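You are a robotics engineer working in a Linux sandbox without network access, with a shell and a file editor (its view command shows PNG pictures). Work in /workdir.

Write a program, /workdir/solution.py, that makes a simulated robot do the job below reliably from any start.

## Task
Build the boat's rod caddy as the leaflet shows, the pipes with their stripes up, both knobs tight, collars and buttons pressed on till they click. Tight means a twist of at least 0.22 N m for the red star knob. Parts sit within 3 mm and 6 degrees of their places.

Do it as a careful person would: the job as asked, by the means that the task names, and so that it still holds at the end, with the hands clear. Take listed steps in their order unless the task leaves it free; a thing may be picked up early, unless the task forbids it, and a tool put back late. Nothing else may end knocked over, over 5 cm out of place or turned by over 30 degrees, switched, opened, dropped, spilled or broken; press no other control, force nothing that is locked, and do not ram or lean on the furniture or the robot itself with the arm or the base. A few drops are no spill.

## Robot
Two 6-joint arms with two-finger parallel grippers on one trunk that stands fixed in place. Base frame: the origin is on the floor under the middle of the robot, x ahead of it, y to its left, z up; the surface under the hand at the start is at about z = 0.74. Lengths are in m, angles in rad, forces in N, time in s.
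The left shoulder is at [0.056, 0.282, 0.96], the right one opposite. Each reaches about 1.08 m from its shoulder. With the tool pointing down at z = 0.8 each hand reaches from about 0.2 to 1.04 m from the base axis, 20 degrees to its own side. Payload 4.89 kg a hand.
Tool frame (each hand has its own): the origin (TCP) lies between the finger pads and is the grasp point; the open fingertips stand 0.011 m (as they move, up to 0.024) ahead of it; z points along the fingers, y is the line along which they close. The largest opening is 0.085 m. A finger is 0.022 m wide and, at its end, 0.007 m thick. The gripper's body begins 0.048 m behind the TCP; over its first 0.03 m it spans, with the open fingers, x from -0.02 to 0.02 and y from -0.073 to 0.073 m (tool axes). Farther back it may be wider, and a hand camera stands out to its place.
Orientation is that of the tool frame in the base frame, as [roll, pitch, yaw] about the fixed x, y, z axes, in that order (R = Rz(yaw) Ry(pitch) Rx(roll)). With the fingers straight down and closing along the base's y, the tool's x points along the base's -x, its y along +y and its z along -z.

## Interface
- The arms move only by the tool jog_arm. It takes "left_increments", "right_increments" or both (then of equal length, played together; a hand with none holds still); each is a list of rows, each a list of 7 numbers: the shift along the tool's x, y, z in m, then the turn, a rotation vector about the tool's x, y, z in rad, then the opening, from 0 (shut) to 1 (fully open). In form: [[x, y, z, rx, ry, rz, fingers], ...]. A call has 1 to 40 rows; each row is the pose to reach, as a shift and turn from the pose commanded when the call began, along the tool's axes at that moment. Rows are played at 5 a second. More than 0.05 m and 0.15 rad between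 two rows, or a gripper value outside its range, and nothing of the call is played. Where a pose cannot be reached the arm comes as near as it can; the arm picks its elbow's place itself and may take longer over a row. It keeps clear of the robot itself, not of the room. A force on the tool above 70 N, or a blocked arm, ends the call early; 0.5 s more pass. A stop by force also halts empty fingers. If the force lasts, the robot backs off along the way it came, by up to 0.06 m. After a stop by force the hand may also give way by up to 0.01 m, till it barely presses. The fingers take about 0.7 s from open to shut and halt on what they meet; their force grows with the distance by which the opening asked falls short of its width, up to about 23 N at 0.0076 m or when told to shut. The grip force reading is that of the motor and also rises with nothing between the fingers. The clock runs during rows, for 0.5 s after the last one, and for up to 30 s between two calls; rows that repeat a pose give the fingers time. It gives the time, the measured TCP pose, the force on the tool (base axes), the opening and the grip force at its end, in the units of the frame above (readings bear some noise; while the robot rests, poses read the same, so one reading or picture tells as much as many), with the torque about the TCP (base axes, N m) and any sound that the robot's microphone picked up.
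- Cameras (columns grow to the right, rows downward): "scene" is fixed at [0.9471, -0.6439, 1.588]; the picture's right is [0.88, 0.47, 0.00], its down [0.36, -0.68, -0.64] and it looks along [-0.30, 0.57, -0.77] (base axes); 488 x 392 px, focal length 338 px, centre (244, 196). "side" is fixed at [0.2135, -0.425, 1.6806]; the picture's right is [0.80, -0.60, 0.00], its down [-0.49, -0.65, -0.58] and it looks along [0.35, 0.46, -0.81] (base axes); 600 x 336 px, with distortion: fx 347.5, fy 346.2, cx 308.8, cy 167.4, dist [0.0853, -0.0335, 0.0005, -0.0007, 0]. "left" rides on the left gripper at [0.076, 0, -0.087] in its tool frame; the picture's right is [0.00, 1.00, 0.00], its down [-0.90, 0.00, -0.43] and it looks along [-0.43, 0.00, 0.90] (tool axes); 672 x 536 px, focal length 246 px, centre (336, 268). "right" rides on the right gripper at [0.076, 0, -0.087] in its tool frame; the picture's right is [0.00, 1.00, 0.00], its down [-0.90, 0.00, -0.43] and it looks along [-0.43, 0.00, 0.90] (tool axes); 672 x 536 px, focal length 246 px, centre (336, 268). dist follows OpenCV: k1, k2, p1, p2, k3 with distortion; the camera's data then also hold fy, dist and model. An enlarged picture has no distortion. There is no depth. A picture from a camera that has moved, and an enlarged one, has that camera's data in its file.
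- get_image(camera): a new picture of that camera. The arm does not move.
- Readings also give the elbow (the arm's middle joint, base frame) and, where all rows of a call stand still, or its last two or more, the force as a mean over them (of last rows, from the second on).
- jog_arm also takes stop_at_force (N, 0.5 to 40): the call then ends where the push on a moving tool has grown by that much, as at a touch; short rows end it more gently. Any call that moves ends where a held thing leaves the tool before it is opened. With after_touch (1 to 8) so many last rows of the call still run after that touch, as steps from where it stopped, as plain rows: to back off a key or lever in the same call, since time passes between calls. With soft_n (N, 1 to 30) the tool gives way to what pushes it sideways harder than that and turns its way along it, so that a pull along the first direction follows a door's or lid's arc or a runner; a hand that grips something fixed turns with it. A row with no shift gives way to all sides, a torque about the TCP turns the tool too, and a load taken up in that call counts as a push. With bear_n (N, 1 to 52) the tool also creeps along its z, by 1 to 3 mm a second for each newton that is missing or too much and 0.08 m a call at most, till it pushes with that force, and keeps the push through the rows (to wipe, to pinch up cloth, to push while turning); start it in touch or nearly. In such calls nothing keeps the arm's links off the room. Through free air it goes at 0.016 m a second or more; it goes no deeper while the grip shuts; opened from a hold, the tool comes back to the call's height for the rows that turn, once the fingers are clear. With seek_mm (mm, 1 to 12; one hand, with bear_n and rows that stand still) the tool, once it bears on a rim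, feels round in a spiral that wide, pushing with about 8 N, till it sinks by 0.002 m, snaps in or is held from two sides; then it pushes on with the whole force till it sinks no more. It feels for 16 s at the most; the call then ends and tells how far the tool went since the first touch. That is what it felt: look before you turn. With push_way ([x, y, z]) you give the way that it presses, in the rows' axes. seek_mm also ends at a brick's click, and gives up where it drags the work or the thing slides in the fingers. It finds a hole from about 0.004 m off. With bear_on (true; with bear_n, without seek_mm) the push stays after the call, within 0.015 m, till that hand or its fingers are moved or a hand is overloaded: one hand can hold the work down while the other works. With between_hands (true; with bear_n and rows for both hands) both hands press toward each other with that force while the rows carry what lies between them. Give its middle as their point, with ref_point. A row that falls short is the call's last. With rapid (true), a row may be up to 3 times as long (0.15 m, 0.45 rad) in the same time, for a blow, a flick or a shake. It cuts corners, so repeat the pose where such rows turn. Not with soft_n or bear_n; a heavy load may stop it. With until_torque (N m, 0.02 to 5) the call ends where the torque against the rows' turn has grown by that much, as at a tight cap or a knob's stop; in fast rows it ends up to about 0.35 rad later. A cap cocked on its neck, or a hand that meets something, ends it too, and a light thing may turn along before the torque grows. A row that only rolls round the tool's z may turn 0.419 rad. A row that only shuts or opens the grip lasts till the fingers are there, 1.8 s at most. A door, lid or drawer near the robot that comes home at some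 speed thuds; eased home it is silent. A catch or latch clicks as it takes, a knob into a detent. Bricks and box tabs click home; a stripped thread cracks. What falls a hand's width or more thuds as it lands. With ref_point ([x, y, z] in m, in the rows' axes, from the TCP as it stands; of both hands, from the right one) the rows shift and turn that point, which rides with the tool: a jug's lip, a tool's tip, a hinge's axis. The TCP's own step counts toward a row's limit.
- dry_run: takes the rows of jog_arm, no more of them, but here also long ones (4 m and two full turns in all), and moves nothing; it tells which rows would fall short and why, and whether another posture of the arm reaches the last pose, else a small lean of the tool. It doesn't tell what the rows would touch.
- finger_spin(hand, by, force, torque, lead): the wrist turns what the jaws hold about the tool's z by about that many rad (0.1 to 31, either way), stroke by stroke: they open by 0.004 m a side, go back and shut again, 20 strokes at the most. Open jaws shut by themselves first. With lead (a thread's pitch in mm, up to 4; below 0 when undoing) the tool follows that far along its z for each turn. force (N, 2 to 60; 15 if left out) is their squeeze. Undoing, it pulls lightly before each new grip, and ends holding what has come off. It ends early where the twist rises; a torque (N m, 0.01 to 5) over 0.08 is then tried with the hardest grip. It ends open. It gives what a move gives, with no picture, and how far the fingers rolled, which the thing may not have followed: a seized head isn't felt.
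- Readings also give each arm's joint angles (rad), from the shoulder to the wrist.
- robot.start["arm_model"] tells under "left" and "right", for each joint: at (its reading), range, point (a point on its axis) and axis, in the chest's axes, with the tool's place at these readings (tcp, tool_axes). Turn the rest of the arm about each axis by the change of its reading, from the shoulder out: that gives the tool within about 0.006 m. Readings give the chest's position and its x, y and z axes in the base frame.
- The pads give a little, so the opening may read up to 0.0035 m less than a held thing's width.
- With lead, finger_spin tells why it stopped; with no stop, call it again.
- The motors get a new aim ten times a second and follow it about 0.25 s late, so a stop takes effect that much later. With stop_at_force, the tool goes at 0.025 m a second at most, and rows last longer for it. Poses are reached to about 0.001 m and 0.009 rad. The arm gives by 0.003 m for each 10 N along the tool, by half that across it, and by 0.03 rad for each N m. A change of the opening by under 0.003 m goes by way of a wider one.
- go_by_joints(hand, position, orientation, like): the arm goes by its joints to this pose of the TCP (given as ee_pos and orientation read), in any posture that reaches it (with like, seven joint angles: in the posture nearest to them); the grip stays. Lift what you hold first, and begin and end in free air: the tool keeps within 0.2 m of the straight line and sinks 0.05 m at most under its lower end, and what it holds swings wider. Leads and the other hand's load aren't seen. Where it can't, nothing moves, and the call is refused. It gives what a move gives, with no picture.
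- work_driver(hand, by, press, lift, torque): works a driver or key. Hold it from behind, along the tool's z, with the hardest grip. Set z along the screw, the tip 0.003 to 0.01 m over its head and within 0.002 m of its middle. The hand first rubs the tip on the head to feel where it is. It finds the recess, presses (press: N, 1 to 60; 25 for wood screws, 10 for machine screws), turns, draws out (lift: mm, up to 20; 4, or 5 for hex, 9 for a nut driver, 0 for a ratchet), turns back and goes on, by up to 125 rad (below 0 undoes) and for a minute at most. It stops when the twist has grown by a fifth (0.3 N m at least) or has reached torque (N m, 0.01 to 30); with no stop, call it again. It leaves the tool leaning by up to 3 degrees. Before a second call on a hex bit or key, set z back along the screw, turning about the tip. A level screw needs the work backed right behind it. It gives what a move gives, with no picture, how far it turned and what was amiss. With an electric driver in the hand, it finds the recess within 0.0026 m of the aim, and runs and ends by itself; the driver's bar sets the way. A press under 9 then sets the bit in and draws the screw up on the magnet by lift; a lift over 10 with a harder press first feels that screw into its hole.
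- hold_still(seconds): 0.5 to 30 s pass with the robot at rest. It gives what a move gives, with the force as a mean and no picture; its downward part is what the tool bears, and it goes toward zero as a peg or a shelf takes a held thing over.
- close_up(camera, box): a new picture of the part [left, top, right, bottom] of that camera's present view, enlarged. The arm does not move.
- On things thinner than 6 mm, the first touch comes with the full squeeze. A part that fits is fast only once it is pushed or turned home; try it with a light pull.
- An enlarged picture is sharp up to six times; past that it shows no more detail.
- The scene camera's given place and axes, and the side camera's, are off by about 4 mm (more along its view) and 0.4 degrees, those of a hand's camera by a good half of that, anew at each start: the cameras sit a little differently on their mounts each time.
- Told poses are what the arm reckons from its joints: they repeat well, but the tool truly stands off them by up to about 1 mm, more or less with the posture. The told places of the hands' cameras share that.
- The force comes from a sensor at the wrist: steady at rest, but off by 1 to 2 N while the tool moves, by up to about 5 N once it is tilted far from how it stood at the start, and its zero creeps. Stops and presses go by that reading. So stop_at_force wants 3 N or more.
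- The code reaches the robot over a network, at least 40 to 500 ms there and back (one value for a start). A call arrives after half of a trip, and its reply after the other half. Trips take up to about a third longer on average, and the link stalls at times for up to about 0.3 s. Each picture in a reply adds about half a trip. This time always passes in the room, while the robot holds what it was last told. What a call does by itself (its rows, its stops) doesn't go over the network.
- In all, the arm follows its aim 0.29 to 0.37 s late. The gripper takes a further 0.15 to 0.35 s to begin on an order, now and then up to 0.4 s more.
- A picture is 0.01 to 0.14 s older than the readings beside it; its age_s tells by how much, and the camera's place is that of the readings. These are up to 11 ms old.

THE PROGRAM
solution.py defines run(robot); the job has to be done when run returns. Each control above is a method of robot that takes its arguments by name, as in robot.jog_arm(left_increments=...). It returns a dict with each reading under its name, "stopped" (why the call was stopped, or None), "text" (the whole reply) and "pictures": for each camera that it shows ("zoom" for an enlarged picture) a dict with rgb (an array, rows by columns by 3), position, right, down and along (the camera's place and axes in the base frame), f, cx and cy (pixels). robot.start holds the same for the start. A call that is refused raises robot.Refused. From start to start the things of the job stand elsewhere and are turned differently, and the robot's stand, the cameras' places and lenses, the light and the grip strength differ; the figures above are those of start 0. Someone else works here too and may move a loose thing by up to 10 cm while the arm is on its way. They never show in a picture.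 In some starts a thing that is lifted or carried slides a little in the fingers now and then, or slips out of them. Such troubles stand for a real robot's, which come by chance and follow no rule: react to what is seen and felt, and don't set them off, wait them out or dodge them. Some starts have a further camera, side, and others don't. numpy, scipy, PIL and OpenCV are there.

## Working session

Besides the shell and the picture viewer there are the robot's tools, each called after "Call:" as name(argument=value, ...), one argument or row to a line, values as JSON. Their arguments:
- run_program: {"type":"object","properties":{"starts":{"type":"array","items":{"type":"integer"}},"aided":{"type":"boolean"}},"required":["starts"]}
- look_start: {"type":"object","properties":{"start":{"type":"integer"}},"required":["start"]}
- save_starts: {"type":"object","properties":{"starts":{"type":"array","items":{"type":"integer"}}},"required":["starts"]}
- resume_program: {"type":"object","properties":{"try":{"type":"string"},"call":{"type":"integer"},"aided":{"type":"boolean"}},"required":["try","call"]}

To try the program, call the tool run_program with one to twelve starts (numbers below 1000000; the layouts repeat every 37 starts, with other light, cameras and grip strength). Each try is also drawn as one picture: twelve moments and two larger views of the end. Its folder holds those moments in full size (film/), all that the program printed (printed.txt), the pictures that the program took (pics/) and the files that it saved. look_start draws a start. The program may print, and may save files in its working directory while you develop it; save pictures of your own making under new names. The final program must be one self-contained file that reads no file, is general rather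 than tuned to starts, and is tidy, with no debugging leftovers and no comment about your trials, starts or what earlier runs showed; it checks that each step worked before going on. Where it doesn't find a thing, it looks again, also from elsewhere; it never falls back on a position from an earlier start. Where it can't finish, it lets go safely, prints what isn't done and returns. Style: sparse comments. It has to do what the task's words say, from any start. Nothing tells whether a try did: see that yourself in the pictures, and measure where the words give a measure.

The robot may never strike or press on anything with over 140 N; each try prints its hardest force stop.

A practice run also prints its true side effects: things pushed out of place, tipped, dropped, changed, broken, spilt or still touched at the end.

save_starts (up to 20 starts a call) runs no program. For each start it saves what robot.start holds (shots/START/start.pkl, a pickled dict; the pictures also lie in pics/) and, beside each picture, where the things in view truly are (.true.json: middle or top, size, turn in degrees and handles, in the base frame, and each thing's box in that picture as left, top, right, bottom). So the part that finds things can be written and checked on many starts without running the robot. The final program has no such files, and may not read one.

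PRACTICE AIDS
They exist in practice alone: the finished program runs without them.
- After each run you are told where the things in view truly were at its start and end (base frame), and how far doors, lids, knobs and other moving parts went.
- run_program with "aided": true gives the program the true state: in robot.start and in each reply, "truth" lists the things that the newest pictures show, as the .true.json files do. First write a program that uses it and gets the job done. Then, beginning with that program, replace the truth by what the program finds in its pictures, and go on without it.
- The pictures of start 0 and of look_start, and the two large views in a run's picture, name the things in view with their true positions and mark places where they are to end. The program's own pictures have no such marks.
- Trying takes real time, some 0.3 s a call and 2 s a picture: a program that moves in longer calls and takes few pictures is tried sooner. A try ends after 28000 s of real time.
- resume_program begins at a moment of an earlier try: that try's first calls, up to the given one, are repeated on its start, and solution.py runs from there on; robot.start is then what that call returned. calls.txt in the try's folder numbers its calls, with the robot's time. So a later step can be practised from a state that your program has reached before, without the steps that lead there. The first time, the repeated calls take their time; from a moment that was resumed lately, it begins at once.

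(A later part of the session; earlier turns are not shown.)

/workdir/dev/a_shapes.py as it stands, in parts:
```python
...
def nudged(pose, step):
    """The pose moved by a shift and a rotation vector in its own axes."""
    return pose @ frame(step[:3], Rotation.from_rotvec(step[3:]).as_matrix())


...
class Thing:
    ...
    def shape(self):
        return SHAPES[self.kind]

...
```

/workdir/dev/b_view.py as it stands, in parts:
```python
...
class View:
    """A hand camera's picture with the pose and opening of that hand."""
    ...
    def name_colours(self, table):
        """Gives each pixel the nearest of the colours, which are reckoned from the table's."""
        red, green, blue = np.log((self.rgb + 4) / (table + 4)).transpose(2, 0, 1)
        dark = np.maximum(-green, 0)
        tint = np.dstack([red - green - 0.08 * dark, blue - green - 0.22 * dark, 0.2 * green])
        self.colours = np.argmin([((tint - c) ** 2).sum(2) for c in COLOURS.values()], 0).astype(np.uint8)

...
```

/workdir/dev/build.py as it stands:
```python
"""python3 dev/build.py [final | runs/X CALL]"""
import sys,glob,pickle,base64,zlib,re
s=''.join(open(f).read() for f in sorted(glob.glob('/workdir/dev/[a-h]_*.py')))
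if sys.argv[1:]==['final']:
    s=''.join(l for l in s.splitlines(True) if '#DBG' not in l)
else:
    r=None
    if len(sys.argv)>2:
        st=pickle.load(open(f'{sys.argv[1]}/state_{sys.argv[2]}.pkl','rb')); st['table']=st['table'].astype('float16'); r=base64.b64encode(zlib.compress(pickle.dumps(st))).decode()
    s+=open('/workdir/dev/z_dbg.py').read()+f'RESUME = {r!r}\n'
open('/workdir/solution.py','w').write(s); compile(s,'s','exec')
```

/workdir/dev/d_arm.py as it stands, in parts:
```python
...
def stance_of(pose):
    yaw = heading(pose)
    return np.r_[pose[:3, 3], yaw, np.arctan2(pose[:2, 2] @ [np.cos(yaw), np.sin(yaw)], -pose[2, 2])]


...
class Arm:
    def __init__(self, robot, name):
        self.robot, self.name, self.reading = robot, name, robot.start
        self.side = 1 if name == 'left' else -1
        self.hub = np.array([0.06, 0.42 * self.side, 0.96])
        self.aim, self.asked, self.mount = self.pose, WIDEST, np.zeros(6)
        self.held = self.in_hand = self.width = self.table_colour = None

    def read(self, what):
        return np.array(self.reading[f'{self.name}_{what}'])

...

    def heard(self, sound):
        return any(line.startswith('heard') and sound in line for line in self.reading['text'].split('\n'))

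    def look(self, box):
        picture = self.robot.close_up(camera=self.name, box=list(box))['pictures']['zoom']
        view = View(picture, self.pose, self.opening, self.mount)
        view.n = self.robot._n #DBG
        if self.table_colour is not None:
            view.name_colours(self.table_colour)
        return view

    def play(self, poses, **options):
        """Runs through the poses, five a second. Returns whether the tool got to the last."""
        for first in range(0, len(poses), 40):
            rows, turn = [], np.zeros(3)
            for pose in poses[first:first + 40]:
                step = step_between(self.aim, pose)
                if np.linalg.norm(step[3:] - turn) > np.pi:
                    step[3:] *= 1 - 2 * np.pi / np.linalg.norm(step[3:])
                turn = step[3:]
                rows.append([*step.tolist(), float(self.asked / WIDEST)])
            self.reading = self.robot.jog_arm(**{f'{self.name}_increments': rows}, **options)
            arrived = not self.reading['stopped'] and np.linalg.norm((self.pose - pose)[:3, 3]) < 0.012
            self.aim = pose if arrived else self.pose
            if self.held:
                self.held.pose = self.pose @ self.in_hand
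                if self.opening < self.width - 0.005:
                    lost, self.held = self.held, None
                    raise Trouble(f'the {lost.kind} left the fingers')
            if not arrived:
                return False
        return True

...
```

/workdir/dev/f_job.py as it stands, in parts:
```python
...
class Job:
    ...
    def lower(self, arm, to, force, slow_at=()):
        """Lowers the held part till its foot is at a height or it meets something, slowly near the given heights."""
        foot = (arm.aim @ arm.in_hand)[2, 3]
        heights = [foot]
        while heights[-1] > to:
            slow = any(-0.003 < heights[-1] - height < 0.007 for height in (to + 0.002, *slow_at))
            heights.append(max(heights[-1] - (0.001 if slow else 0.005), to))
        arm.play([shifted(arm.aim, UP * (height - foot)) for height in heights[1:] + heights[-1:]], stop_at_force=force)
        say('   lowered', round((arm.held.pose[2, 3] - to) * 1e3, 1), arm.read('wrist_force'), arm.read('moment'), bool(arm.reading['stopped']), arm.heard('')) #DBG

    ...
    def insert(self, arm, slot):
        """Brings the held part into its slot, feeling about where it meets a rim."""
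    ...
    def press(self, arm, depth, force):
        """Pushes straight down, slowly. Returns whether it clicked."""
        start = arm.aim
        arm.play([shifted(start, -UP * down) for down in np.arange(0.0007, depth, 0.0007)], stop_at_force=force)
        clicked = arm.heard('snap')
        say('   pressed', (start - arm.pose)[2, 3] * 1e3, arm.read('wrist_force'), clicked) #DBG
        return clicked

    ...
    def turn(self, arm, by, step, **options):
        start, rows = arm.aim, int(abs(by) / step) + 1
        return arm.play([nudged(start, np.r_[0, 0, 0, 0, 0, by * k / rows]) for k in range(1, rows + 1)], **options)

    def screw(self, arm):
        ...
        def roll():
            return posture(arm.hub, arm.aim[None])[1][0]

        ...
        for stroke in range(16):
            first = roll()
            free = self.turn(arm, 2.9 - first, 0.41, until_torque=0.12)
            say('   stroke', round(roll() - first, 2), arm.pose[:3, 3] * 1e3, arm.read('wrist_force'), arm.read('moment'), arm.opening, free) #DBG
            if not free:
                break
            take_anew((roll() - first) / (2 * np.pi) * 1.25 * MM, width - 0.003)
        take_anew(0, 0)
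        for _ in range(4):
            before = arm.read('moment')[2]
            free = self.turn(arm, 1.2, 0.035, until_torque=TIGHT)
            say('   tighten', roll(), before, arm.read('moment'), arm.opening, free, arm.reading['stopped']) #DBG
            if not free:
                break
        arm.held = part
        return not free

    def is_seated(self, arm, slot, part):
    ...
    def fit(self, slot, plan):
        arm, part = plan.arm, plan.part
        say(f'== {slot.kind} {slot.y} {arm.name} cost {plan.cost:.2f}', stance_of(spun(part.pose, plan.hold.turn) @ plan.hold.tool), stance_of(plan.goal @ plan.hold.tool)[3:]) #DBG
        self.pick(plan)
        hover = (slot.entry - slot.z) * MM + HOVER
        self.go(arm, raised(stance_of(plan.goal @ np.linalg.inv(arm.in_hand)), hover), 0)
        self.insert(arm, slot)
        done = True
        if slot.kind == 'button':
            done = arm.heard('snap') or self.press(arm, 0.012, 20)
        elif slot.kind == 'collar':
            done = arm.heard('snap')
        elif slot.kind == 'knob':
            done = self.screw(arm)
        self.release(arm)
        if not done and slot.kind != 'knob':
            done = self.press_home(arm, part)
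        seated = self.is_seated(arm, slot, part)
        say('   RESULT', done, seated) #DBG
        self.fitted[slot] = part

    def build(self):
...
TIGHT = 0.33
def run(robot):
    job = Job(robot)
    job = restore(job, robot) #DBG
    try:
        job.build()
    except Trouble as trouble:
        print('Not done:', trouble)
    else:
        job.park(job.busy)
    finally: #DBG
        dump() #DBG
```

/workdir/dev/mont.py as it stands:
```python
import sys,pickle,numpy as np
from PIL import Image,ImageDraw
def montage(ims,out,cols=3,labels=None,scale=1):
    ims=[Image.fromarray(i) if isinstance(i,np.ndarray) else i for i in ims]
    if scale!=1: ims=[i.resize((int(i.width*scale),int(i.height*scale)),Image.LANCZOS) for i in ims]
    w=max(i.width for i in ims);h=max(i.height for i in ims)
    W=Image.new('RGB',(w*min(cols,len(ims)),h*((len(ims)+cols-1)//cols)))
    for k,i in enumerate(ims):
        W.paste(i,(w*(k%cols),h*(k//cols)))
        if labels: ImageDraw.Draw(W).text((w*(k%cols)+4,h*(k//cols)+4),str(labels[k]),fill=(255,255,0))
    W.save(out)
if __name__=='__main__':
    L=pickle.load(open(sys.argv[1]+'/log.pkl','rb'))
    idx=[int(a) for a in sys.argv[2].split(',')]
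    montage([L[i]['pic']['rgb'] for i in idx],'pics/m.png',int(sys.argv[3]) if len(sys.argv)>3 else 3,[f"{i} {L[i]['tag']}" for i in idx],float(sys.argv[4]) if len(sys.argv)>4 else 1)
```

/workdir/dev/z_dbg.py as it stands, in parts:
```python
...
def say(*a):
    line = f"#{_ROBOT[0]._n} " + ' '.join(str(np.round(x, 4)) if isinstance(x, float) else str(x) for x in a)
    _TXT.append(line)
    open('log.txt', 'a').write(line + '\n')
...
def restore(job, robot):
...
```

```bash
cd /workdir; cat runs/015_start0/log.txt | cut -c1-170; cat runs/015_start0/printed.txt | tail -5
```

```text
#27 mounts [ 1.46  0.19 -1.37  2.09 -0.95  1.42] [-0.31  0.4   4.12 -1.29  4.62 -1.56]
#27 lacking {}
#27 checkpoint t 53.8
#27 == button -62.5 right cost 1.27 [0.57 0.01 0.77 0.52 0.  ] [0.26 0.  ]
#29    above q=0.98 d=[-0.14  0.87  0.    0.    0.    0.  ]
#33    gripped 0.0196 23.0 [ 0.07 -0.18  0.24  3.59  0.    2.01]
#36    caddy q=1.0 d=[ 0.13 -0.74  0.3   0.    0.    0.54]
#36    held q=0.82 d=[ 0.33 -0.92 -0.15  3.75  3.67 -0.  ]
#39    settled [ 0.21 -0.38 -0.04 -0.25  1.67 -1.  ]
#40    lowered 2.1 [-2.  -0.9  7.2] [0.   0.06 0.  ] False True
#43    caddy q=1.0 d=[-0.04  0.21  0.45  0.    0.    0.17]
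#43    seated q=0.95 d=[ 0.53  0.01  0.07 -0.08  0.07  0.  ]
#43    RESULT True True
#43 checkpoint t 98.3
#43 == button 87.5 right cost 1.35 [ 0.66 -0.27  0.77  0.26  0.14] [0.52 0.14]
#45    above q=0.98 d=[-0.31  0.34  0.    0.    0.    0.  ]
#48    gripped 0.0196 23.3 [-0.4  -0.21 -0.11 -0.38  1.63  0.21]
#51    caddy q=1.0 d=[ 0.18  0.34  0.28  0.    0.   -0.2 ]
#51    held q=0.92 d=[ 0.44 -0.76 -0.23  4.23  0.07  0.  ]
#54    settled [-0.8  -0.12 -0.21 -0.72  0.06 -0.  ]
#55    lowered 5.3 [-1.4 -1.4  9. ] [-0.11  0.09  0.  ] False False
#56    pressed -0.6878 [-3.1 -2.7 21.6] True
#59    caddy q=0.98 d=[ 0.2  -0.01  0.3   0.    0.    0.31]
#59    seated q=0.95 d=[ 0.58 -0.06 -0.49  0.21  0.49 -0.  ]
#59    RESULT True True
#59 checkpoint t 132.4
#59 == button 12.5 left cost 1.30 [0.61 0.46 0.77 0.26 0.  ] [-1.05  0.  ]
#62    above q=0.96 d=[-0.76  0.8   0.    0.    0.    0.  ]
#65    gripped 0.0196 22.7 [-0.56 -0.24 -0.06 -1.59 -1.    0.21]
#68    caddy q=0.99 d=[-0.39  0.09  0.51  0.    0.   -0.72]
#68    held q=0.9 d=[-0.87  0.84  0.07 -4.21  3.12 -0.  ]
#71    settled [ 0.53  0.51 -0.33  2.79  3.12  0.01]
#72    lowered 3.2 [-0.4 -2.2  6.8] [0.04 0.02 0.02] False False
#73    pressed 1.9403 [-3.8 -0.4 22.5] True
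#76    caddy q=0.96 d=[-0.06  0.15  0.26  0.    0.   -0.78]
#76    seated q=0.95 d=[ 0.55  0.08 -0.87 -0.38  0.11 -0.  ]
#76    RESULT True True
#76 checkpoint t 173.2
#76 == cup 50 right cost 1.65 [ 0.58 -0.3   0.78 -0.26  0.  ] [-0.  0.]
#79    above q=0.96 d=[-0.49 -0.17  0.    0.    0.    0.  ]
#82    gripped 0.048 22.8 [-0.68  0.46  0.54 -3.6  -4.   -2.21]
#85    caddy q=0.96 d=[ 0.21 -0.46  0.19  0.    0.    1.45]
#85    held q=0.9 d=[ 0.38 -0.26  0.24  1.02  0.89 -0.  ]
#88    settled [ 0.17 -0.14  0.15  1.02 -0.1   0.02]
#89    lowered 2.1 [-0.6 -0.2  3.7] [-0.04  0.06  0.01] False False
#92    caddy q=0.94 d=[-0.1   0.29  0.18  0.    0.    0.16]
#92    seated q=0.99 d=[-0.09 -0.21 -0.18  1.3  -0.9  -0.  ]
#92    RESULT True True
#92 checkpoint t 209.5
#92 == cup 125 right cost 1.58 [ 0.87 -0.42  0.78 -0.26  0.  ] [1.05 0.  ]
#94    above q=0.97 d=[2.32 1.97 0.   0.   0.   0.  ]
#97    gripped 0.0492 22.6 [ 0.43  0.28 -0.66  3.59 -2.    1.8 ]
#100    caddy q=0.94 d=[ 0.43 -0.13  0.18  0.    0.   -0.54]
#100    held q=0.81 d=[-0.38 -0.92 -0.07 -1.17  5.68  0.  ]
#103    settled [ 0.16  0.39  0.76 -1.16  6.68 -0.03]
#104    lowered 1.6 [ 0.1 -0.2  2.6] [-0.01  0.03  0.01] False False
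#107    caddy q=0.93 d=[-0.06 -0.05  0.2   0.    0.    0.12]
#107    seated q=0.91 d=[ 0.25  0.32 -0.75  0.95 -1.74 -0.  ]
#107    RESULT True True
#107 checkpoint t 243.2
#107 == cup -25 right cost 1.83 [ 0.81 -0.27  0.78 -0.26 -0.14] [ 1.57 -0.14]
#109    above q=0.98 d=[0.36 0.39 0.   0.   0.   0.  ]
#112    gripped 0.0488 22.4 [-0.34 -0.4  -0.39 -0.29 -5.63 -2.19]
#115    caddy q=0.84 d=[-0.04 -0.17  0.51  0.    0.    0.94]
#115    held q=0.92 d=[-0.91 -1.13  0.05  2.52  2.71 -0.  ]
#118    settled [-0.37 -0.65  0.47  2.5   8.71  0.66]
#119    lowered 1.7 [-0.3 -0.2  2.9] [ 0.03 -0.01  0.02] False False
#122    caddy q=0.85 d=[-0.08 -0.46  0.45  0.    0.   -0.04]
#122    seated q=0.95 d=[ 0.05 -0.49 -0.64  0.1   0.35  0.  ]
#122    RESULT True True
#122 checkpoint t 275.5
#122 == post 200 right cost 2.78 [ 0.72 -0.3   0.82 -0.    0.42] [0.79 0.42]
#124    above q=0.88 d=[0.11 0.17 0.   0.   0.   0.  ]
#128    gripped 0.0236 23.2 [-0.73 -0.44 -0.07 -3.87 -0.12 -5.11]
#131    caddy q=1.0 d=[ 0.1   0.57  0.76  0.    0.   -1.33]
#131    held q=0.8 d=[ 1.12 -1.08 -0.29  6.06  6.4  -0.  ]
#134    settled [-0.22 -0.37 -0.21 -1.37 -3.62 -1.23]
#135    lowered 1.5 [ 2.8  2.8 -0.3] [ 0.   -0.03 -0.01] False False
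#138    caddy q=1.0 d=[0.36 0.04 0.92 0.   0.   1.25]
#138    seated q=0.86 d=[ 0.66 -0.45 -1.37 -1.46 -0.01 -0.  ]
#138    RESULT True True
#138 checkpoint t 314.7
#138 == post -200 left cost 2.79 [ 0.92  0.07  0.82 -0.    0.42] [-0.52  0.42]
#141    above q=0.88 d=[-0.86  0.66  0.    0.    0.    0.  ]
#144    gripped 0.024 23.2 [-0.22  0.19 -0.41 -0.27  3.88 -4.2 ]
#147    caddy q=1.0 d=[-0.52  0.58  0.37  0.    0.   -2.8 ]
#147    held q=0.77 d=[ 1.78  1.47 -0.14 -7.01 18.8  -0.  ]
#150    settled [ 0.98  0.29  0.02  6.77 -3.23 -7.01]
#151    lowered 1.5 [ 1.3 -0.7  4.2] [0.21 0.27 0.04] False False
#154    caddy q=1.0 d=[-0.2   0.05  0.49  0.    0.   -0.53]
#154    seated q=0.88 d=[ 0.71  0.08 -0.85 -2.31  2.09 -0.  ]
#154    RESULT True True
#154 checkpoint t 356.2
#154 == yoke 0 left cost 0.03 [0.84 0.05 0.76 0.   0.  ] [-0.  0.]
#156    above q=1.0 d=[ 0.32  0.55  0.    0.    0.   -0.44]
#159    gripped 0.0372 22.7 [-0.19 -0.27 -0.21  1.59 -0.   -1.36]
#162    caddy q=0.86 d=[-0.01 -0.15  0.33  0.    0.    0.91]
#162    held q=0.99 d=[ 1.59  0.81  0.3  -2.74 -1.28  1.58]
#165    settled [-0.1   0.14 -0.06 -0.56 -1.28  2.4 ]
#166    lowered 2.0 [0.2 0.2 1.8] [ 0.01  0.05 -0.02] False False
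#169    caddy q=0.89 d=[0.04 0.06 0.29 0.   0.   0.54]
#169    seated q=0.97 d=[ 0.04 -0.   -0.2  -1.52 -1.72  1.43]
#169    RESULT True True
#169 checkpoint t 386.0
#169 == knob 200 left cost 1.40 [ 0.58 -0.13  0.77 -0.17  0.  ] [-0.  0.]
#171    above q=0.91 d=[ -1.09   0.49   0.     0.     0.   -19.3 ]
#174    gripped 0.0352 22.8 [ 0.22 -0.3   0.02  3.59 -2.   -1.16]
#184    caddy q=0.95 d=[-0.57 -0.23  0.82  0.    0.   -0.03]
#184 gone knob [ 0.6 -0.1  0.9]
#184 lacking {}
#184 checkpoint t 413.8
#184 == knob 200 left cost 1.39 [ 0.58 -0.11  0.77 -0.29  0.  ] [-0.  0.]
#186    above q=0.78 d=[-1.    1.31  0.    0.    0.   13.01]
#190    gripped 0.0348 22.3 [-0.06 -0.32  0.12 -1.59  0.01 -6.7 ]
#193    caddy q=0.96 d=[0.67 0.35 0.85 0.   0.   0.07]
#193    held q=0.97 d=[ 0.81  1.01  0.13  0.07 -5.69  9.95]
#196    settled [ 0.23 -0.36 -0.32  2.1  -1.73 -2.01]
#197    lowered 8.7 [0.  0.  0.2] [ 0.04 -0.09 -0.01] True False
#198    stroke 2.96 [719.1 241.6 892.3] [-4.  -1.6 -0.5] [-0.02  0.01  0.02] 0.0344 True
#203    stroke 5.65 [719.8 241.5 891.5] [ 0.3  0.1 -0.8] [-0.06  0.02 -0.01] 0.0344 True
#208    stroke 5.65 [720.1 241.5 890.3] [ 0.4 -0.3 -2.7] [0.01 0.   0.03] 0.0352 True
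#213    stroke 5.65 [720.2 241.3 889.2] [-0.5  0.  -0.4] [ 0.02 -0.1   0.03] 0.0352 True
#218    stroke 5.65 [720.5 241.4 887.7] [ 0.   0.8 -0.7] [-0.14 -0.04  0.02] 0.0352 True
#223    stroke 5.65 [719.8 241.3 886.8] [ 0.1 -0.2 -0.2] [0.02 0.   0.03] 0.034 True
#228    stroke 5.65 [719.9 241.4 885.5] [ 0.   0.2 -0.8] [ 0.   -0.03  0.05] 0.0348 True
#233    stroke 1.08 [720.  241.2 885.4] [ 0.1 -0.5  0.4] [ 0.    0.1  -0.05] 0.0344 False
#238    tighten -1.7044 -0.02 [-0.19  0.09 -0.13] 0.0344 False stopped in row 20 (left hand): the torque grew by the amount asked; the commanded pose is now the measured 
#241    caddy q=0.93 d=[-1.17  0.42  0.69  0.    0.   -0.06]
#241    seated q=0.92 d=[   0.01   -0.21    0.83   -3.39   -0.66 -354.39]
#241    RESULT True True
#241 checkpoint t 546.0
#241 == knob -200 right cost 2.24 [0.61 0.09 0.77 0.39 0.  ] [0.26 0.  ]
#244    above q=0.83 d=[-0.42  0.82  0.    0.    0.   -0.45]
#247    gripped 0.0348 22.4 [ 0.17  0.01 -0.38  5.59 -2.01 -2.66]
#250    caddy q=0.94 d=[ 0.52 -1.48 -0.02  0.    0.    1.13]
#250    held q=0.91 d=[ 0.39 -0.4   0.05 -4.93 -2.39  3.15]
#253    settled [-0.13 -0.12 -0.14  1.25 -0.38 -0.  ]
#254    lowered 9.4 [-0.2  1.1  0.4] [ 0.03  0.   -0.02] True False
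#255    stroke 2.98 [ 719.4 -158.1  892.8] [-1.1  2.5 -2.5] [ 0.05 -0.03  0.06] 0.0344 True
#260    stroke 5.65 [ 719.9 -158.1  891.7] [1.3 4.5 0.2] [-0.03 -0.08  0.05] 0.0344 True
#265    stroke 5.65 [ 719.8 -158.2  890.9] [-1.5  2.4  0.5] [ 0.1  -0.01  0.05] 0.0352 True
#270    stroke 5.65 [ 719.7 -158.1  889.6] [-1.1  2.7  0.5] [0.02 0.   0.04] 0.0352 True
#275    stroke 5.65 [ 719.9 -158.1  888.5] [ 1.6  3.9 -0.4] [ 0.01 -0.05  0.04] 0.0352 True
#280    stroke 5.65 [ 719.1 -158.5  887.3] [-1.6  2.6 -1.4] [ 0.03 -0.05 -0.02] 0.034 True
#285    stroke 5.65 [ 719.8 -158.2  886.8] [-0.9  3.4 -0.4] [-0.09  0.07  0.01] 0.0348 True
#290    stroke 0.98 [ 719.6 -158.5  886. ] [-0.3 -0.1  0.2] [-0.02 -0.03 -0.05] 0.0352 False
#295    tighten -1.9451 0.02 [-0.06  0.12 -0.26] 0.0352 False stopped in row 15 (right hand): the torque grew by the amount asked; the commanded pose is now the measured 
#298    caddy q=0.98 d=[-0.04 -0.34  0.21  0.    0.   -0.77]
#298    seated q=0.94 d=[  0.41   0.17   1.1   -2.13  -0.86 -70.59]
#298    RESULT True True
#298 checkpoint t 681.5
#298 == sheath -80 right cost 1.75 [ 0.63 -0.41  0.83 -0.86 -0.14] [ 1.57 -0.14]
#300    above q=0.93 d=[-0.15  0.53  0.    0.    0.   -3.54]
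#303    gripped 0.046 22.8 [ 0.19  0.21 -0.39 -1.1   0.38 -3.52]
#306    caddy q=0.9 d=[ 0.24 -0.25  0.53  0.    0.    0.52]
#306    held q=0.88 d=[-0.2  -1.07 -0.43 -1.4  -2.3  11.13]
#309    settled [-1.36  0.75  0.13  4.41  7.47 -4.72]
#310    lowered 1.1 [-0.3 -0.7  3.5] [ 0.02 -0.09  0.  ] False False
#313    caddy q=0.9 d=[-0.28  0.18  0.61  0.    0.    0.15]
#313    seated q=1.0 d=[-0.09 -0.44 -0.4  -0.21 -1.05  1.4 ]
#313    RESULT True True
#313 checkpoint t 717.2
#313 == lure -135 right cost 1.77 [ 0.92 -0.14  0.82  0.26  0.14] [1.57 0.14]
#315    above q=0.84 d=[0.41 0.27 0.   0.   0.   0.  ]
#318    gripped 0.0504 22.8 [-0.05  0.3  -0.24 -1.15  3.62  3.18]
#321    caddy q=0.95 d=[ 0.1   0.51  0.05  0.    0.   -0.03]
#321    held q=0.86 d=[-0.08 -1.2  -0.68 -1.99 -4.8   0.  ]
#324    settled [-0.57  0.51  0.16  0.01  2.2  -0.58]
#325    lowered 2.3 [-0.8 -1.4  3.6] [0.2  0.03 0.04] False False
#328    caddy q=0.92 d=[ 0.21 -0.32  0.2   0.    0.    0.1 ]
#328    seated q=0.95 d=[ 0.05  0.49  0.14  0.36 -0.1  -0.  ]
#328    RESULT True True
#328 checkpoint t 749.8
#328 == pipe 125 left cost 3.19 [ 0.62  0.33  0.88 -0.26 -0.42] [-1.31 -0.42]
#331    above q=0.68 d=[-0.34  0.46  0.    0.    0.    0.  ]
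#334    gripped 0.042 22.7 [ 0.51 -0.28 -0.64 -1.51  0.12 -0.19]
#337    caddy q=0.86 d=[-0.41 -0.31  0.35  0.    0.   -2.02]
#337    held q=0.66 d=[-0.83  0.41  0.39 -6.7  -1.83  0.  ]
#340    settled [ 0.65  1.18 -0.64  6.08 -1.79 -0.57]
#341    lowered 2.4 [-1.8  0.8  4.2] [ 0.06  0.01 -0.09] False False
#344    caddy q=0.9 d=[-0.17  0.78  0.49  0.    0.    0.15]
#344    seated q=0.76 d=[ 0.5   0.49  0.67  0.12 -1.84  0.  ]
#344    RESULT True True
#344 checkpoint t 790.9
#344 == pipe 50 left cost 3.21 [0.83 0.49 0.88 0.26 0.42] [1.31 0.42]
#346    above q=0.87 d=[-0.59  0.46  0.    0.    0.    0.  ]
#349    gripped 0.042 23.1 [-0.68 -0.13 -0.01 -3.69 -3.13  2.01]
#352    caddy q=0.91 d=[-0.1   0.54  0.23  0.    0.    1.16]
#352    held q=0.65 d=[ 2.15  0.16 -0.   -4.69 -6.22 -0.  ]
#355    settled [-0.07 -0.56 -0.54  2.64  0.75 -1.16]
#356    lowered 106.0 [-0.1 -0.2  0.3] [ 0.02 -0.14 -0.05] True False
#358    caddy q=0.87 d=[-0.04  0.33  0.31  0.    0.   -0.38]
#358    held q=0.85 d=[-2.33 -0.48  1.64 -2.19 12.38 -0.  ]
#361    settled [-0.04 -1.1  -0.23 -3.25  2.15 -1.65]
#362    lowered 3.7 [-6.  -0.7  6. ] [ 0.    0.04 -0.06] False False
#365    caddy q=0.88 d=[ 0.24 -0.03  0.39  0.    0.   -0.3 ]
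#365    seated q=0.92 d=[-0.34 -0.09  1.08  0.51  0.04  0.  ]
#365    RESULT True True
#365 checkpoint t 838.9
#365 == pipe -25 left cost 3.28 [ 0.91  0.25  0.88 -0.26  0.42] [1.57 0.42]
#367    above q=0.81 d=[-0.27  0.37  0.    0.    0.    0.  ]
#370    gripped 0.042 22.9 [ 0.02  0.02  0.11 -3.68 -2.12 -0.19]
#373    caddy q=0.94 d=[-0.21 -0.47  0.44  0.    0.   -1.6 ]
#373    held q=0.69 d=[ 2.52 -0.11  0.09 -4.41 -8.55  0.  ]
#375    settled [ 0.28  0.35  0.14  0.18 -2.56  0.74]
#376    lowered 105.8 [-0.4  0.   0.4] [ 0.02 -0.17 -0.08] True False
#378    caddy q=0.89 d=[ 0.14 -0.03  0.52  0.    0.   -0.01]
#378    held q=0.72 d=[-0.19 -0.14 -0.01  1.83  0.75  0.  ]
#381    settled [-0.83 -0.58  0.08 -2.57  5.2  -0.  ]
#382    lowered 105.6 [-1.1 -0.4  0.4] [ 0.04 -0.16 -0.09] True False
#385    settled [-0.03 -0.37 -0.1  -2.58  5.19  2.  ]
#386    lowered 2.0 [-3.5  3.9  4.5] [ 0.08  0.03 -0.05] False False
#389    caddy q=0.94 d=[-0.2   0.06  0.45  0.    0.    0.65]
#389    seated q=0.87 d=[-0.34 -0.53  0.98 -0.17 -0.53  0.  ]
#389    RESULT True True
#389 checkpoint t 890.7
#389 == collar 50 left cost 4.29 [ 0.74  0.41  0.77 -0.   -0.42] [-1.57 -0.42]
#391    above q=0.98 d=[-0.62  0.72  0.    0.    0.    0.  ]
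#394    gripped 0.054 22.8 [ 0.26  0.34 -0.19  1.43 -3.88  0.38]
#397    caddy q=0.94 d=[ 0.27 -0.51  0.45  0.    0.    0.66]
#397    held q=0.86 d=[-1.07  0.58  0.29 -5.95 -3.27  0.  ]
#398    settled [-0.22 -0.32  0.16 -1.21  3.73 -0.72]
#399    lowered 1.3 [-0.5 -0.1  2.4] [-0.01 -0.08 -0.06] False True
#402    caddy q=0.92 d=[0.04 0.33 0.51 0.   0.   0.16]
#402    seated q=0.97 d=[ 0.22  0.41 -0.27  0.91  0.84 -0.  ]
#402    RESULT True True
#402 checkpoint t 920.2
#402 == collar 125 left cost 4.32 [ 0.57  0.18  0.77 -0.    0.42] [-1.57  0.42]
#404    above q=0.79 d=[-0.69  0.49  0.    0.    0.    0.  ]
#407    gripped 0.0536 23.0 [ 0.3  -0.24  0.32  0.06 -0.12  1.45]
#410    caddy q=0.96 d=[ 0.14  0.09  0.65  0.    0.   -0.41]
#410    held q=0.78 d=[-1.47  0.55  0.45  2.29  2.01 -0.  ]
#413    settled [-0.2   0.03 -0.1  -6.1   2.    1.74]
#414    lowered 2.2 [ 1.  -0.2  3.1] [ 0.03  0.17 -0.06] False False
#420    pressed 8.6886 [-4.6  0.3 35.6] False
#422    caddy q=0.87 d=[ 0.2  -0.02  0.79  0.    0.    0.  ]
#422    seated q=0.87 d=[ 0.05  0.32 -0.66 -0.75 -0.7  -0.  ]
#422    RESULT False True
#422 checkpoint t 966.0
#422 == collar -25 left cost 4.35 [ 0.88  0.36  0.77  1.57 -0.42] [-1.57 -0.42]
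#424    above q=0.92 d=[-0.9   0.03  0.    0.    0.    0.  ]
#427    gripped 0.0556 22.7 [-0.45  0.25 -0.07  0.7   0.12  2.01]
#431    caddy q=0.95 d=[-0.5   0.3   0.37  0.    0.    0.43]
#431    held q=0.89 d=[-1.85  0.35 -0.18 -3.94  0.3  -0.  ]
#434    settled [ 0.55 -0.2   0.58  2.61  7.3   0.25]
#435    lowered 1.0 [-0.8 -0.6  1.9] [ 0.03 -0.09 -0.11] False True
#438    caddy q=0.96 d=[ 0.24 -0.09  0.33  0.    0.    0.38]
#438    seated q=0.98 d=[ 1.11  0.64 -0.41 -1.01  3.36  0.  ]
#438    RESULT True True
Trouble: the knob left the fingers
```

View /workdir/runs/015_start0/film.png

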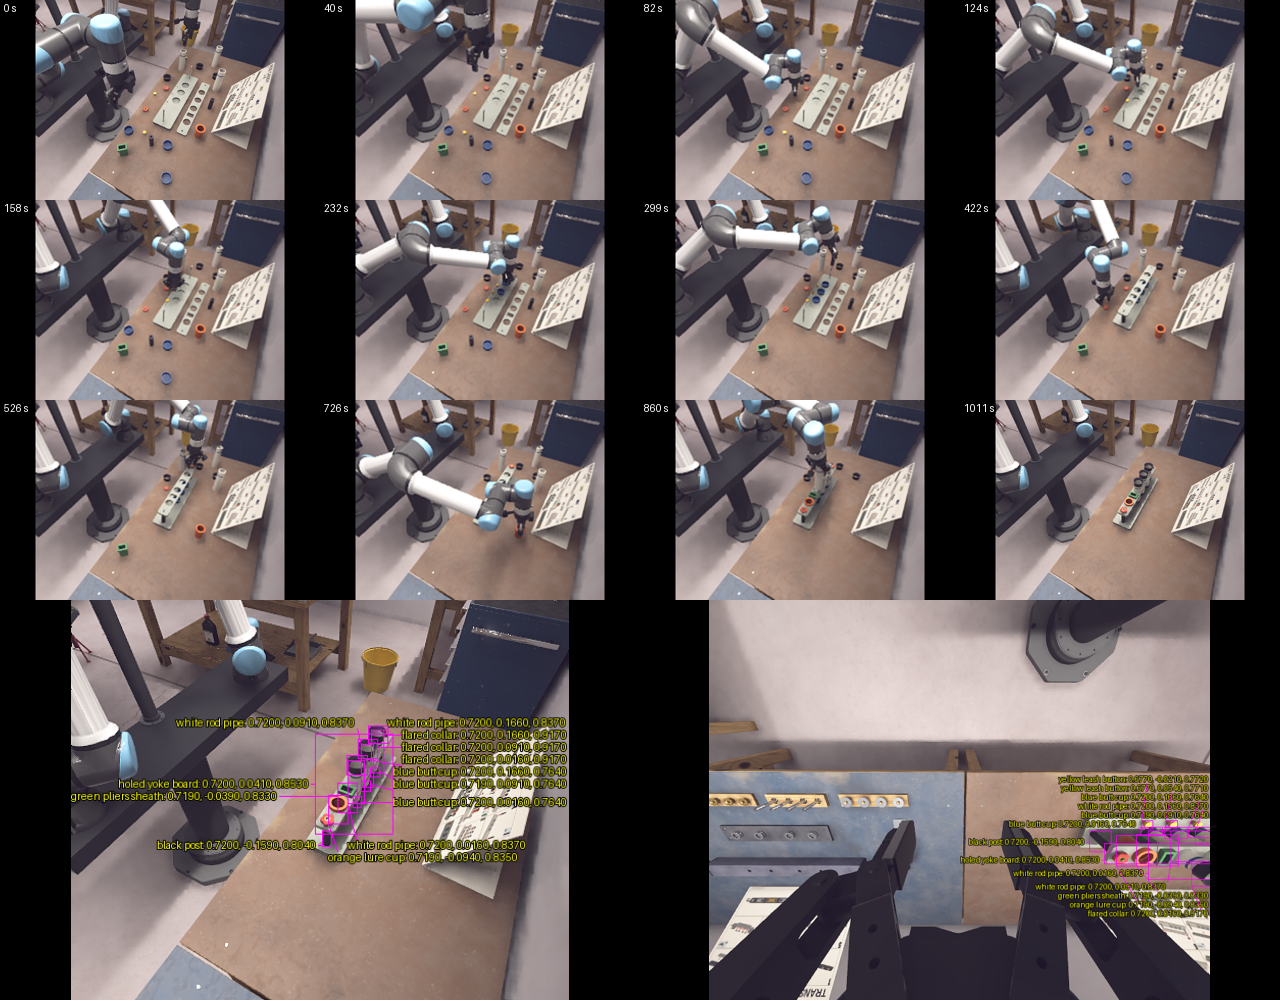

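```bash
cd /workdir; ls runs/015_start0 | head -30; sed -n '172,180p;233,239p;398,400p;413,421p;434,436p' runs/015_start0/calls.txt | cut -c1-420; nproc; free -g | head -2
```

```text
calls.txt
film
film.png
log.txt
notes.pkl
pics
printed.txt
solution.py
state_107.pkl
state_122.pkl
state_138.pkl
state_154.pkl
state_169.pkl
state_184.pkl
state_241.pkl
state_27.pkl
state_298.pkl
state_313.pkl
state_328.pkl
state_344.pkl
state_365.pkl
state_389.pkl
state_402.pkl
state_422.pkl
state_43.pkl
state_59.pkl
state_76.pkl
state_92.pkl
172 394.7 s jog_arm
173 396.4 s jog_arm
174 397.8 s jog_arm
175 400.9 s jog_arm
176 402.5 s jog_arm
177 404.0 s jog_arm
178 407.6 s jog_arm
179 407.8 s close_up
180 410.7 s jog_arm
233 531.8 s jog_arm
234 533.1 s jog_arm
235 534.1 s jog_arm
236 535.8 s jog_arm
237 542.7 s jog_arm
238 544.1 s jog_arm
239 546.0 s jog_arm
398 916.5 s jog_arm
399 918.4 s jog_arm
400 920.2 s jog_arm
413 948.3 s jog_arm
414 949.9 s jog_arm
415 951.8 s jog_arm
416 953.6 s jog_arm
417 954.8 s jog_arm
418 956.1 s jog_arm
419 964.5 s jog_arm
420 966.0 s jog_arm
421 966.2 s close_up
434 1002.1 s jog_arm
435 1003.8 s jog_arm
436 1005.6 s jog_arm
2
               total        used        free      shared  buff/cache   available
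Mem:               3           0           3           0           0           3
```

```bash
cd /workdir; ls runs/015_start0/pics | sed -n '60,100p' | grep png | tr '\n' ' '; ls runs/015_start0/film; cat > dev/nt.py <<'E'
exec(open('/workdir/dev/dv.py').read())
import json
from PIL import Image
def notes(run): return pickle.load(open(f'/workdir/runs/{run}/notes.pkl','rb'))
def picfile(run,n):
    c=sorted(glob.glob(f'/workdir/runs/{run}/pics/*zoom*.png')); 
    calls=[int(l.split()[0]) for l in open(f'/workdir/runs/{run}/calls.txt') if 'close_up' in l]
    return c,calls
E
python3 - <<'E'
exec(open('/workdir/dev/nt.py').read())
c,calls=picfile('015_start0',0); print(len(c),len(calls),[os.path.basename(x) for x in c[:5]],calls[:5])
print(open(c[0].replace('.png','.json')).read()[:600])
E
```

```text
125_zoom.png 132_zoom.png 135_zoom.png 142_zoom.png 149_zoom.png 152_zoom.png 160_zoom.png 167_zoom.png 171_zoom.png 178_zoom.png 186_zoom.png 188_zoom.png 195_zoom.png 202_zoom.png 204_zoom.png 214_zoom.png 216_zoom.png 218_zoom.png 221_zoom.png 228_zoom.png 280_zoom.png 00_0s.png
01_40s.png
02_82s.png
03_124s.png
04_158s.png
05_232s.png
06_299s.png
07_422s.png
08_526s.png
09_726s.png
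10_860s.png
11_1011s.png
75 75 ['004_zoom.png', '006_zoom.png', '009_zoom.png', '012_zoom.png', '014_zoom.png'] [3, 5, 7, 9, 11]
{"position": [0.6156, 0.3815, 1.2481], "right": [0.001, 1.0, 0.0003], "down": [0.8529, -0.001, 0.522], "along": [0.522, -0.0003, -0.8529], "f": 328.4, "cx": 336.0, "cy": 357.3, "age_s": 0.025}
```

```bash
cd /workdir; cat > dev/nt.py <<'E'
exec(open('/workdir/dev/dv.py').read())
import json
from PIL import Image
def notes(run): return pickle.load(open(f'/workdir/runs/{run}/notes.pkl','rb'))
def pics(run):
    c=sorted(glob.glob(f'/workdir/runs/{run}/pics/*zoom*.png'),key=lambda f:int(os.path.basename(f).split('_')[0]))
    calls=[int(l.split()[0]) for l in open(f'/workdir/runs/{run}/calls.txt') if 'close_up' in l]
    return dict(zip(calls[-len(c):],c))
def nview(run,e,table=None):
    rgb=np.array(Image.open(pics(run)[e['n']]).convert('RGB')); c=e['cam']
    v=View(dict(rgb=rgb,position=c[:3,3],right=c[:3,0],down=c[:3,1],along=c[:3,2],f=e['f'],cx=e['centre'][0]+.5,cy=e['centre'][1]+.5),e['tool'],e['opening']); v.raw=rgb
    if table is not None: v.name_colours(table)
    return v,[Thing(*t) for t in e['things']]
def raw(run,n,gam=0.7): return (255*(np.array(Image.open(pics(run)[n]).convert('RGB'))/255.)**gam).astype(np.uint8)
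def save(ims,name,cols=3):
    h=max(i.shape[0] for i in ims); w=max(i.shape[1] for i in ims); rows=-(-len(ims)//cols)
    o=np.zeros((rows*h,min(cols,len(ims))*w,3),np.uint8)
    for k,i in enumerate(ims): o[k//cols*h:k//cols*h+i.shape[0],k%cols*w:k%cols*w+i.shape[1]]=i
    Image.fromarray(o).save(f'/workdir/{name}')
E
python3 - <<'E'
exec(open('/workdir/dev/nt.py').read())
r='015_start0'; print([n for n in pics(r) if 168<n<195])
save([raw(r,n)[100:450,150:520] for n in (171,186,193)],'m.png')
E
```

```text
[170, 179, 181, 183, 185, 192]Traceback (most recent call last):
  File "<stdin>", line 3, in <module>
  File "<string>", line 14, in raw
KeyError: 171
```

View /workdir/m.png

```text
The path /workdir/m.png does not exist. Please provide a valid path.
```

```bash
cd /workdir; head -4 runs/015_start0/calls.txt; sed -n '25,29p' runs/015_start0/calls.txt; sed -i 's/return dict(zip(calls\[-len(c):\],c))/return dict(zip([n+1 for n in calls[-len(c):]],c))/' dev/nt.py; python3 - <<'E'
exec(open('/workdir/dev/nt.py').read())
r='015_start0'; print([n for n in pics(r) if 168<n<195])
save([raw(r,n)[100:450,150:520] for n in (171,186,193)],'m.png')
E
```

```text
1 3.0 s jog_arm
2 5.9 s jog_arm
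3 6.1 s close_up
4 8.8 s jog_arm
25 53.8 s jog_arm
26 54.0 s close_up
27 75.8 s jog_arm
28 76.0 s close_up
29 77.5 s jog_arm
[169, 171, 180, 182, 184, 186, 193]
```

View /workdir/m.png

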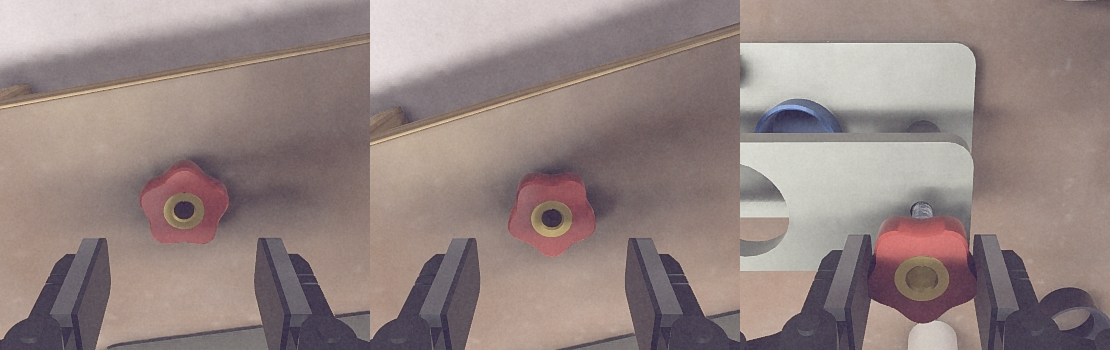

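```bash
cd /workdir; for d in runs/014_*; do echo $d $(stat -c %y $d/pics/$(ls $d/pics | head -1) | cut -c12-19) $(stat -c %y $d/film.png | cut -c12-19); done; ls -l --time-style=full-iso runs/015_start0/ | awk '{print $7,$9}' | sort | head -50 | cut -c1-8,19- | tr '\n' ' '; ps aux --sort=-%cpu | head -5 | cut -c1-200
```

```text
runs/014_start0 00:00:00 00:00:00
runs/014_start1 00:00:00 00:00:00
runs/014_start10 00:00:00 00:00:00
runs/014_start12 00:00:00 00:00:00
runs/014_start14 00:00:00 00:00:00
runs/014_start15 00:00:00 00:00:00
runs/014_start19 00:00:00 00:00:00
runs/014_start2 00:00:00 00:00:00
runs/014_start3 00:00:00 00:00:00
runs/014_start5 00:00:00 00:00:00
runs/014_start6 00:00:00 00:00:00
runs/014_start8 00:00:00 00:00:00
  00:00:00 calls.txt 00:00:00 film.png 09:58:33 solution.py 09:59:38 state_27.pkl 10:00:09 state_43.pkl 10:00:42 state_59.pkl 10:01:24 state_76.pkl 10:02:05 state_92.pkl 10:02:37 state_107.pkl 10:03:04 state_122.pkl 10:03:42 state_138.pkl 10:04:22 state_154.pkl 10:04:56 state_169.pkl 10:05:08 printed.txt 10:05:21 state_184.pkl 10:09:57 state_241.pkl 10:14:43 state_298.pkl 10:15:28 state_313.pkl 10:16:07 state_328.pkl 10:17:01 state_344.pkl 10:18:45 state_365.pkl 10:19:57 state_389.pkl 10:20:24 state_402.pkl 10:21:35 state_422.pkl 10:22:27 pics 10:22:27 log.txt 10:22:30 notes.pkl 10:23:10 film USER       PID %CPU %MEM    VSZ   RSS TTY      STAT START   TIME COMMAND
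root      2031  0.2  0.0      0     0 ?        I    09:22   0:11 [kdamond.0]
root         1  0.2  0.3  65340 13028 ?        S<Ll 07:27   0:28 /process_api --firecracker-init --addr 0.0.0.0:2024 --max-ws-buffer-size 32768 --block-local-connections --log-vsock-port 5002 --contro
root      3010  0.0  0.0      0     0 ?        I    09:58   0:00 [kworker/1:1-events]
```

```bash
cd /workdir; sed -n '195,210p' runs/015_start0/calls.txt | tr '\n' ';'; echo; sed -n '26,43p' runs/015_start0/calls.txt | tr '\n' ';'
```

```text
195 441.2 s jog_arm;196 443.8 s jog_arm;197 446.2 s jog_arm;198 448.9 s jog_arm;199 452.6 s jog_arm;200 453.7 s jog_arm;201 455.3 s jog_arm;202 459.9 s jog_arm;203 462.4 s jog_arm;204 466.1 s jog_arm;205 467.1 s jog_arm;206 468.7 s jog_arm;207 473.3 s jog_arm;208 475.8 s jog_arm;209 479.5 s jog_arm;210 480.5 s jog_arm;
26 54.0 s close_up;27 75.8 s jog_arm;28 76.0 s close_up;29 77.5 s jog_arm;30 78.8 s jog_arm;31 80.6 s jog_arm;32 82.2 s jog_arm;33 83.7 s jog_arm;34 86.9 s jog_arm;35 87.1 s close_up;36 88.7 s jog_arm;37 89.9 s jog_arm;38 91.2 s jog_arm;39 94.6 s jog_arm;40 96.7 s jog_arm;41 98.3 s jog_arm;42 98.5 s close_up;43 103.9 s jog_arm;
```

```bash
cd /workdir; python3 - <<'E'
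import re
def sub(f,a,b,n=1):
    s=open(f).read(); assert a in s,(f,a); open(f,'w').write(s.replace(a,b,n))
sub('dev/d_arm.py','''    def heard(self, sound):
        return any(line.startswith('heard') and sound in line for line in self.reading['text'].split('\\n'))

''','')
sub('dev/d_arm.py','''        self.held = self.in_hand = self.width = self.table_colour = None
''','''        self.held = self.in_hand = self.width = self.table_colour = None
        self.clicked = False
''')
sub('dev/d_arm.py','''        picture = self.robot.close_up(camera=self.name, box=list(box))['pictures']['zoom']
        view = View(picture, self.pose, self.opening, self.mount)
        view.n = self.robot._n #DBG
''','''        picture = self.hear(self.robot.close_up(camera=self.name, box=list(box)))['pictures']['zoom']
        view = View(picture, self.pose, self.opening, self.mount)
        view.n = self.robot.n #DBG
''')
sub('dev/d_arm.py','''    def look(self, box):''','''    def hear(self, reply):
        self.clicked |= any(line.startswith('heard') and 'snap' in line for line in reply['text'].split('\\n'))
        return reply

    def look(self, box):''')
sub('dev/d_arm.py',"self.reading = self.robot.jog_arm(**{f'{self.name}_increments': rows}, **options)","self.reading = self.hear(self.robot.jog_arm(**{f'{self.name}_increments': rows}, **options))")
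sub('dev/f_job.py',", bool(arm.reading['stopped']), arm.heard(''))",", bool(arm.reading['stopped']), arm.clicked)")
sub('dev/f_job.py',"        clicked = arm.heard('snap')\n","        clicked = arm.clicked\n")
sub('dev/f_job.py',"done = arm.heard('snap') or self.press(arm, 0.012, 20)","done = arm.clicked or self.press(arm, 0.012, 20)")
sub('dev/f_job.py',"""            done = arm.heard('snap')
""","""            done = arm.clicked
""")
sub('dev/f_job.py',"        self.insert(arm, slot)\n","        arm.clicked = False\n        self.insert(arm, slot)\n")
sub('dev/f_job.py',"if not done and slot.kind != 'knob':","if not done and slot.kind != 'knob' and not arm.clicked:")
sub('dev/f_job.py','''        for _ in range(4):
            before = arm.read('moment')[2]
            free = self.turn(arm, 1.2, 0.035, until_torque=TIGHT)
            say('   tighten', roll(), before, arm.read('moment'), arm.opening, free, arm.reading['stopped']) #DBG
            if not free:
                break
        arm.held = part
        return not free
''','''        slack = arm.read('moment')[2]
        self.turn(arm, 1.2, 0.035, until_torque=0.2)
        for _ in range(12):
            arm.play([nudged(arm.aim, np.r_[0, 0, 0, 0, 0, 0.015])] * 3)
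            say('   tighten', roll(), stance_of(arm.pose)[3], slack, arm.read('moment'), arm.read('wrist_force'), arm.opening) #DBG
            if abs(arm.read('moment')[2] - slack) > TIGHT:
                break
        arm.held = part
        return abs(arm.read('moment')[2] - slack) > TIGHT
''')
sub('dev/f_job.py','''    job = Job(robot)
    job = restore(job, robot) #DBG''','''    robot = Traced(robot) #DBG
    job = Job(robot)
    job = restore(job, robot) #DBG''')
s=open('dev/z_dbg.py').read().replace('_ROBOT[0]._n','_ROBOT[0].n')
s+='''class Traced:
    def __init__(self, robot): self.r, self.start, self.n = robot, robot.start, RESUME_AT
    def __getattr__(self, name):
        if name == 'Refused': return self.r.Refused
        def call(**k):
            r = getattr(self.r, name)(**k); self.n += 1
            h = 'left' if 'left_increments' in k or k.get('camera', k.get('hand')) == 'left' else 'right'
            rows = k.get(h + '_increments'); o = {a: b for a, b in k.items() if 'increments' not in a and a != 'box'}
            line = f"{self.n} t{r.get('t')} {name} {h[0]} {o or ''}"
            if rows:
                line += f" n{len(rows)} {np.round(np.array(rows[-1]) * [1e3, 1e3, 1e3, 1, 1, 1, 85], 2)} -> {np.round(np.array(r[h + '_ee_pos']) * 1e3, 1)} F{r[h + '_wrist_force']} M{r[h + '_moment']} w{r[h + '_grip_width']} g{r[h + '_grasp_force']}"
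            line += ' '.join([''] + [l for l in r['text'].split('\\n') if l.startswith('heard')] + [str(r['stopped'] or '')[:110]])
            open('trace.txt', 'a').write(line + '\\n')
            return r
        return call
'''
open('dev/z_dbg.py','w').write(s)
sub('dev/build.py',"f'RESUME = {r!r}\\n'","f'RESUME = {r!r}\\nRESUME_AT = {sys.argv[2] if r else 0}\\n'")
sub('dev/nt.py',"[n+1 for n in calls[-len(c):]]","calls[-len(c):]")
E
python3 dev/build.py
```

```text
(no output)
```

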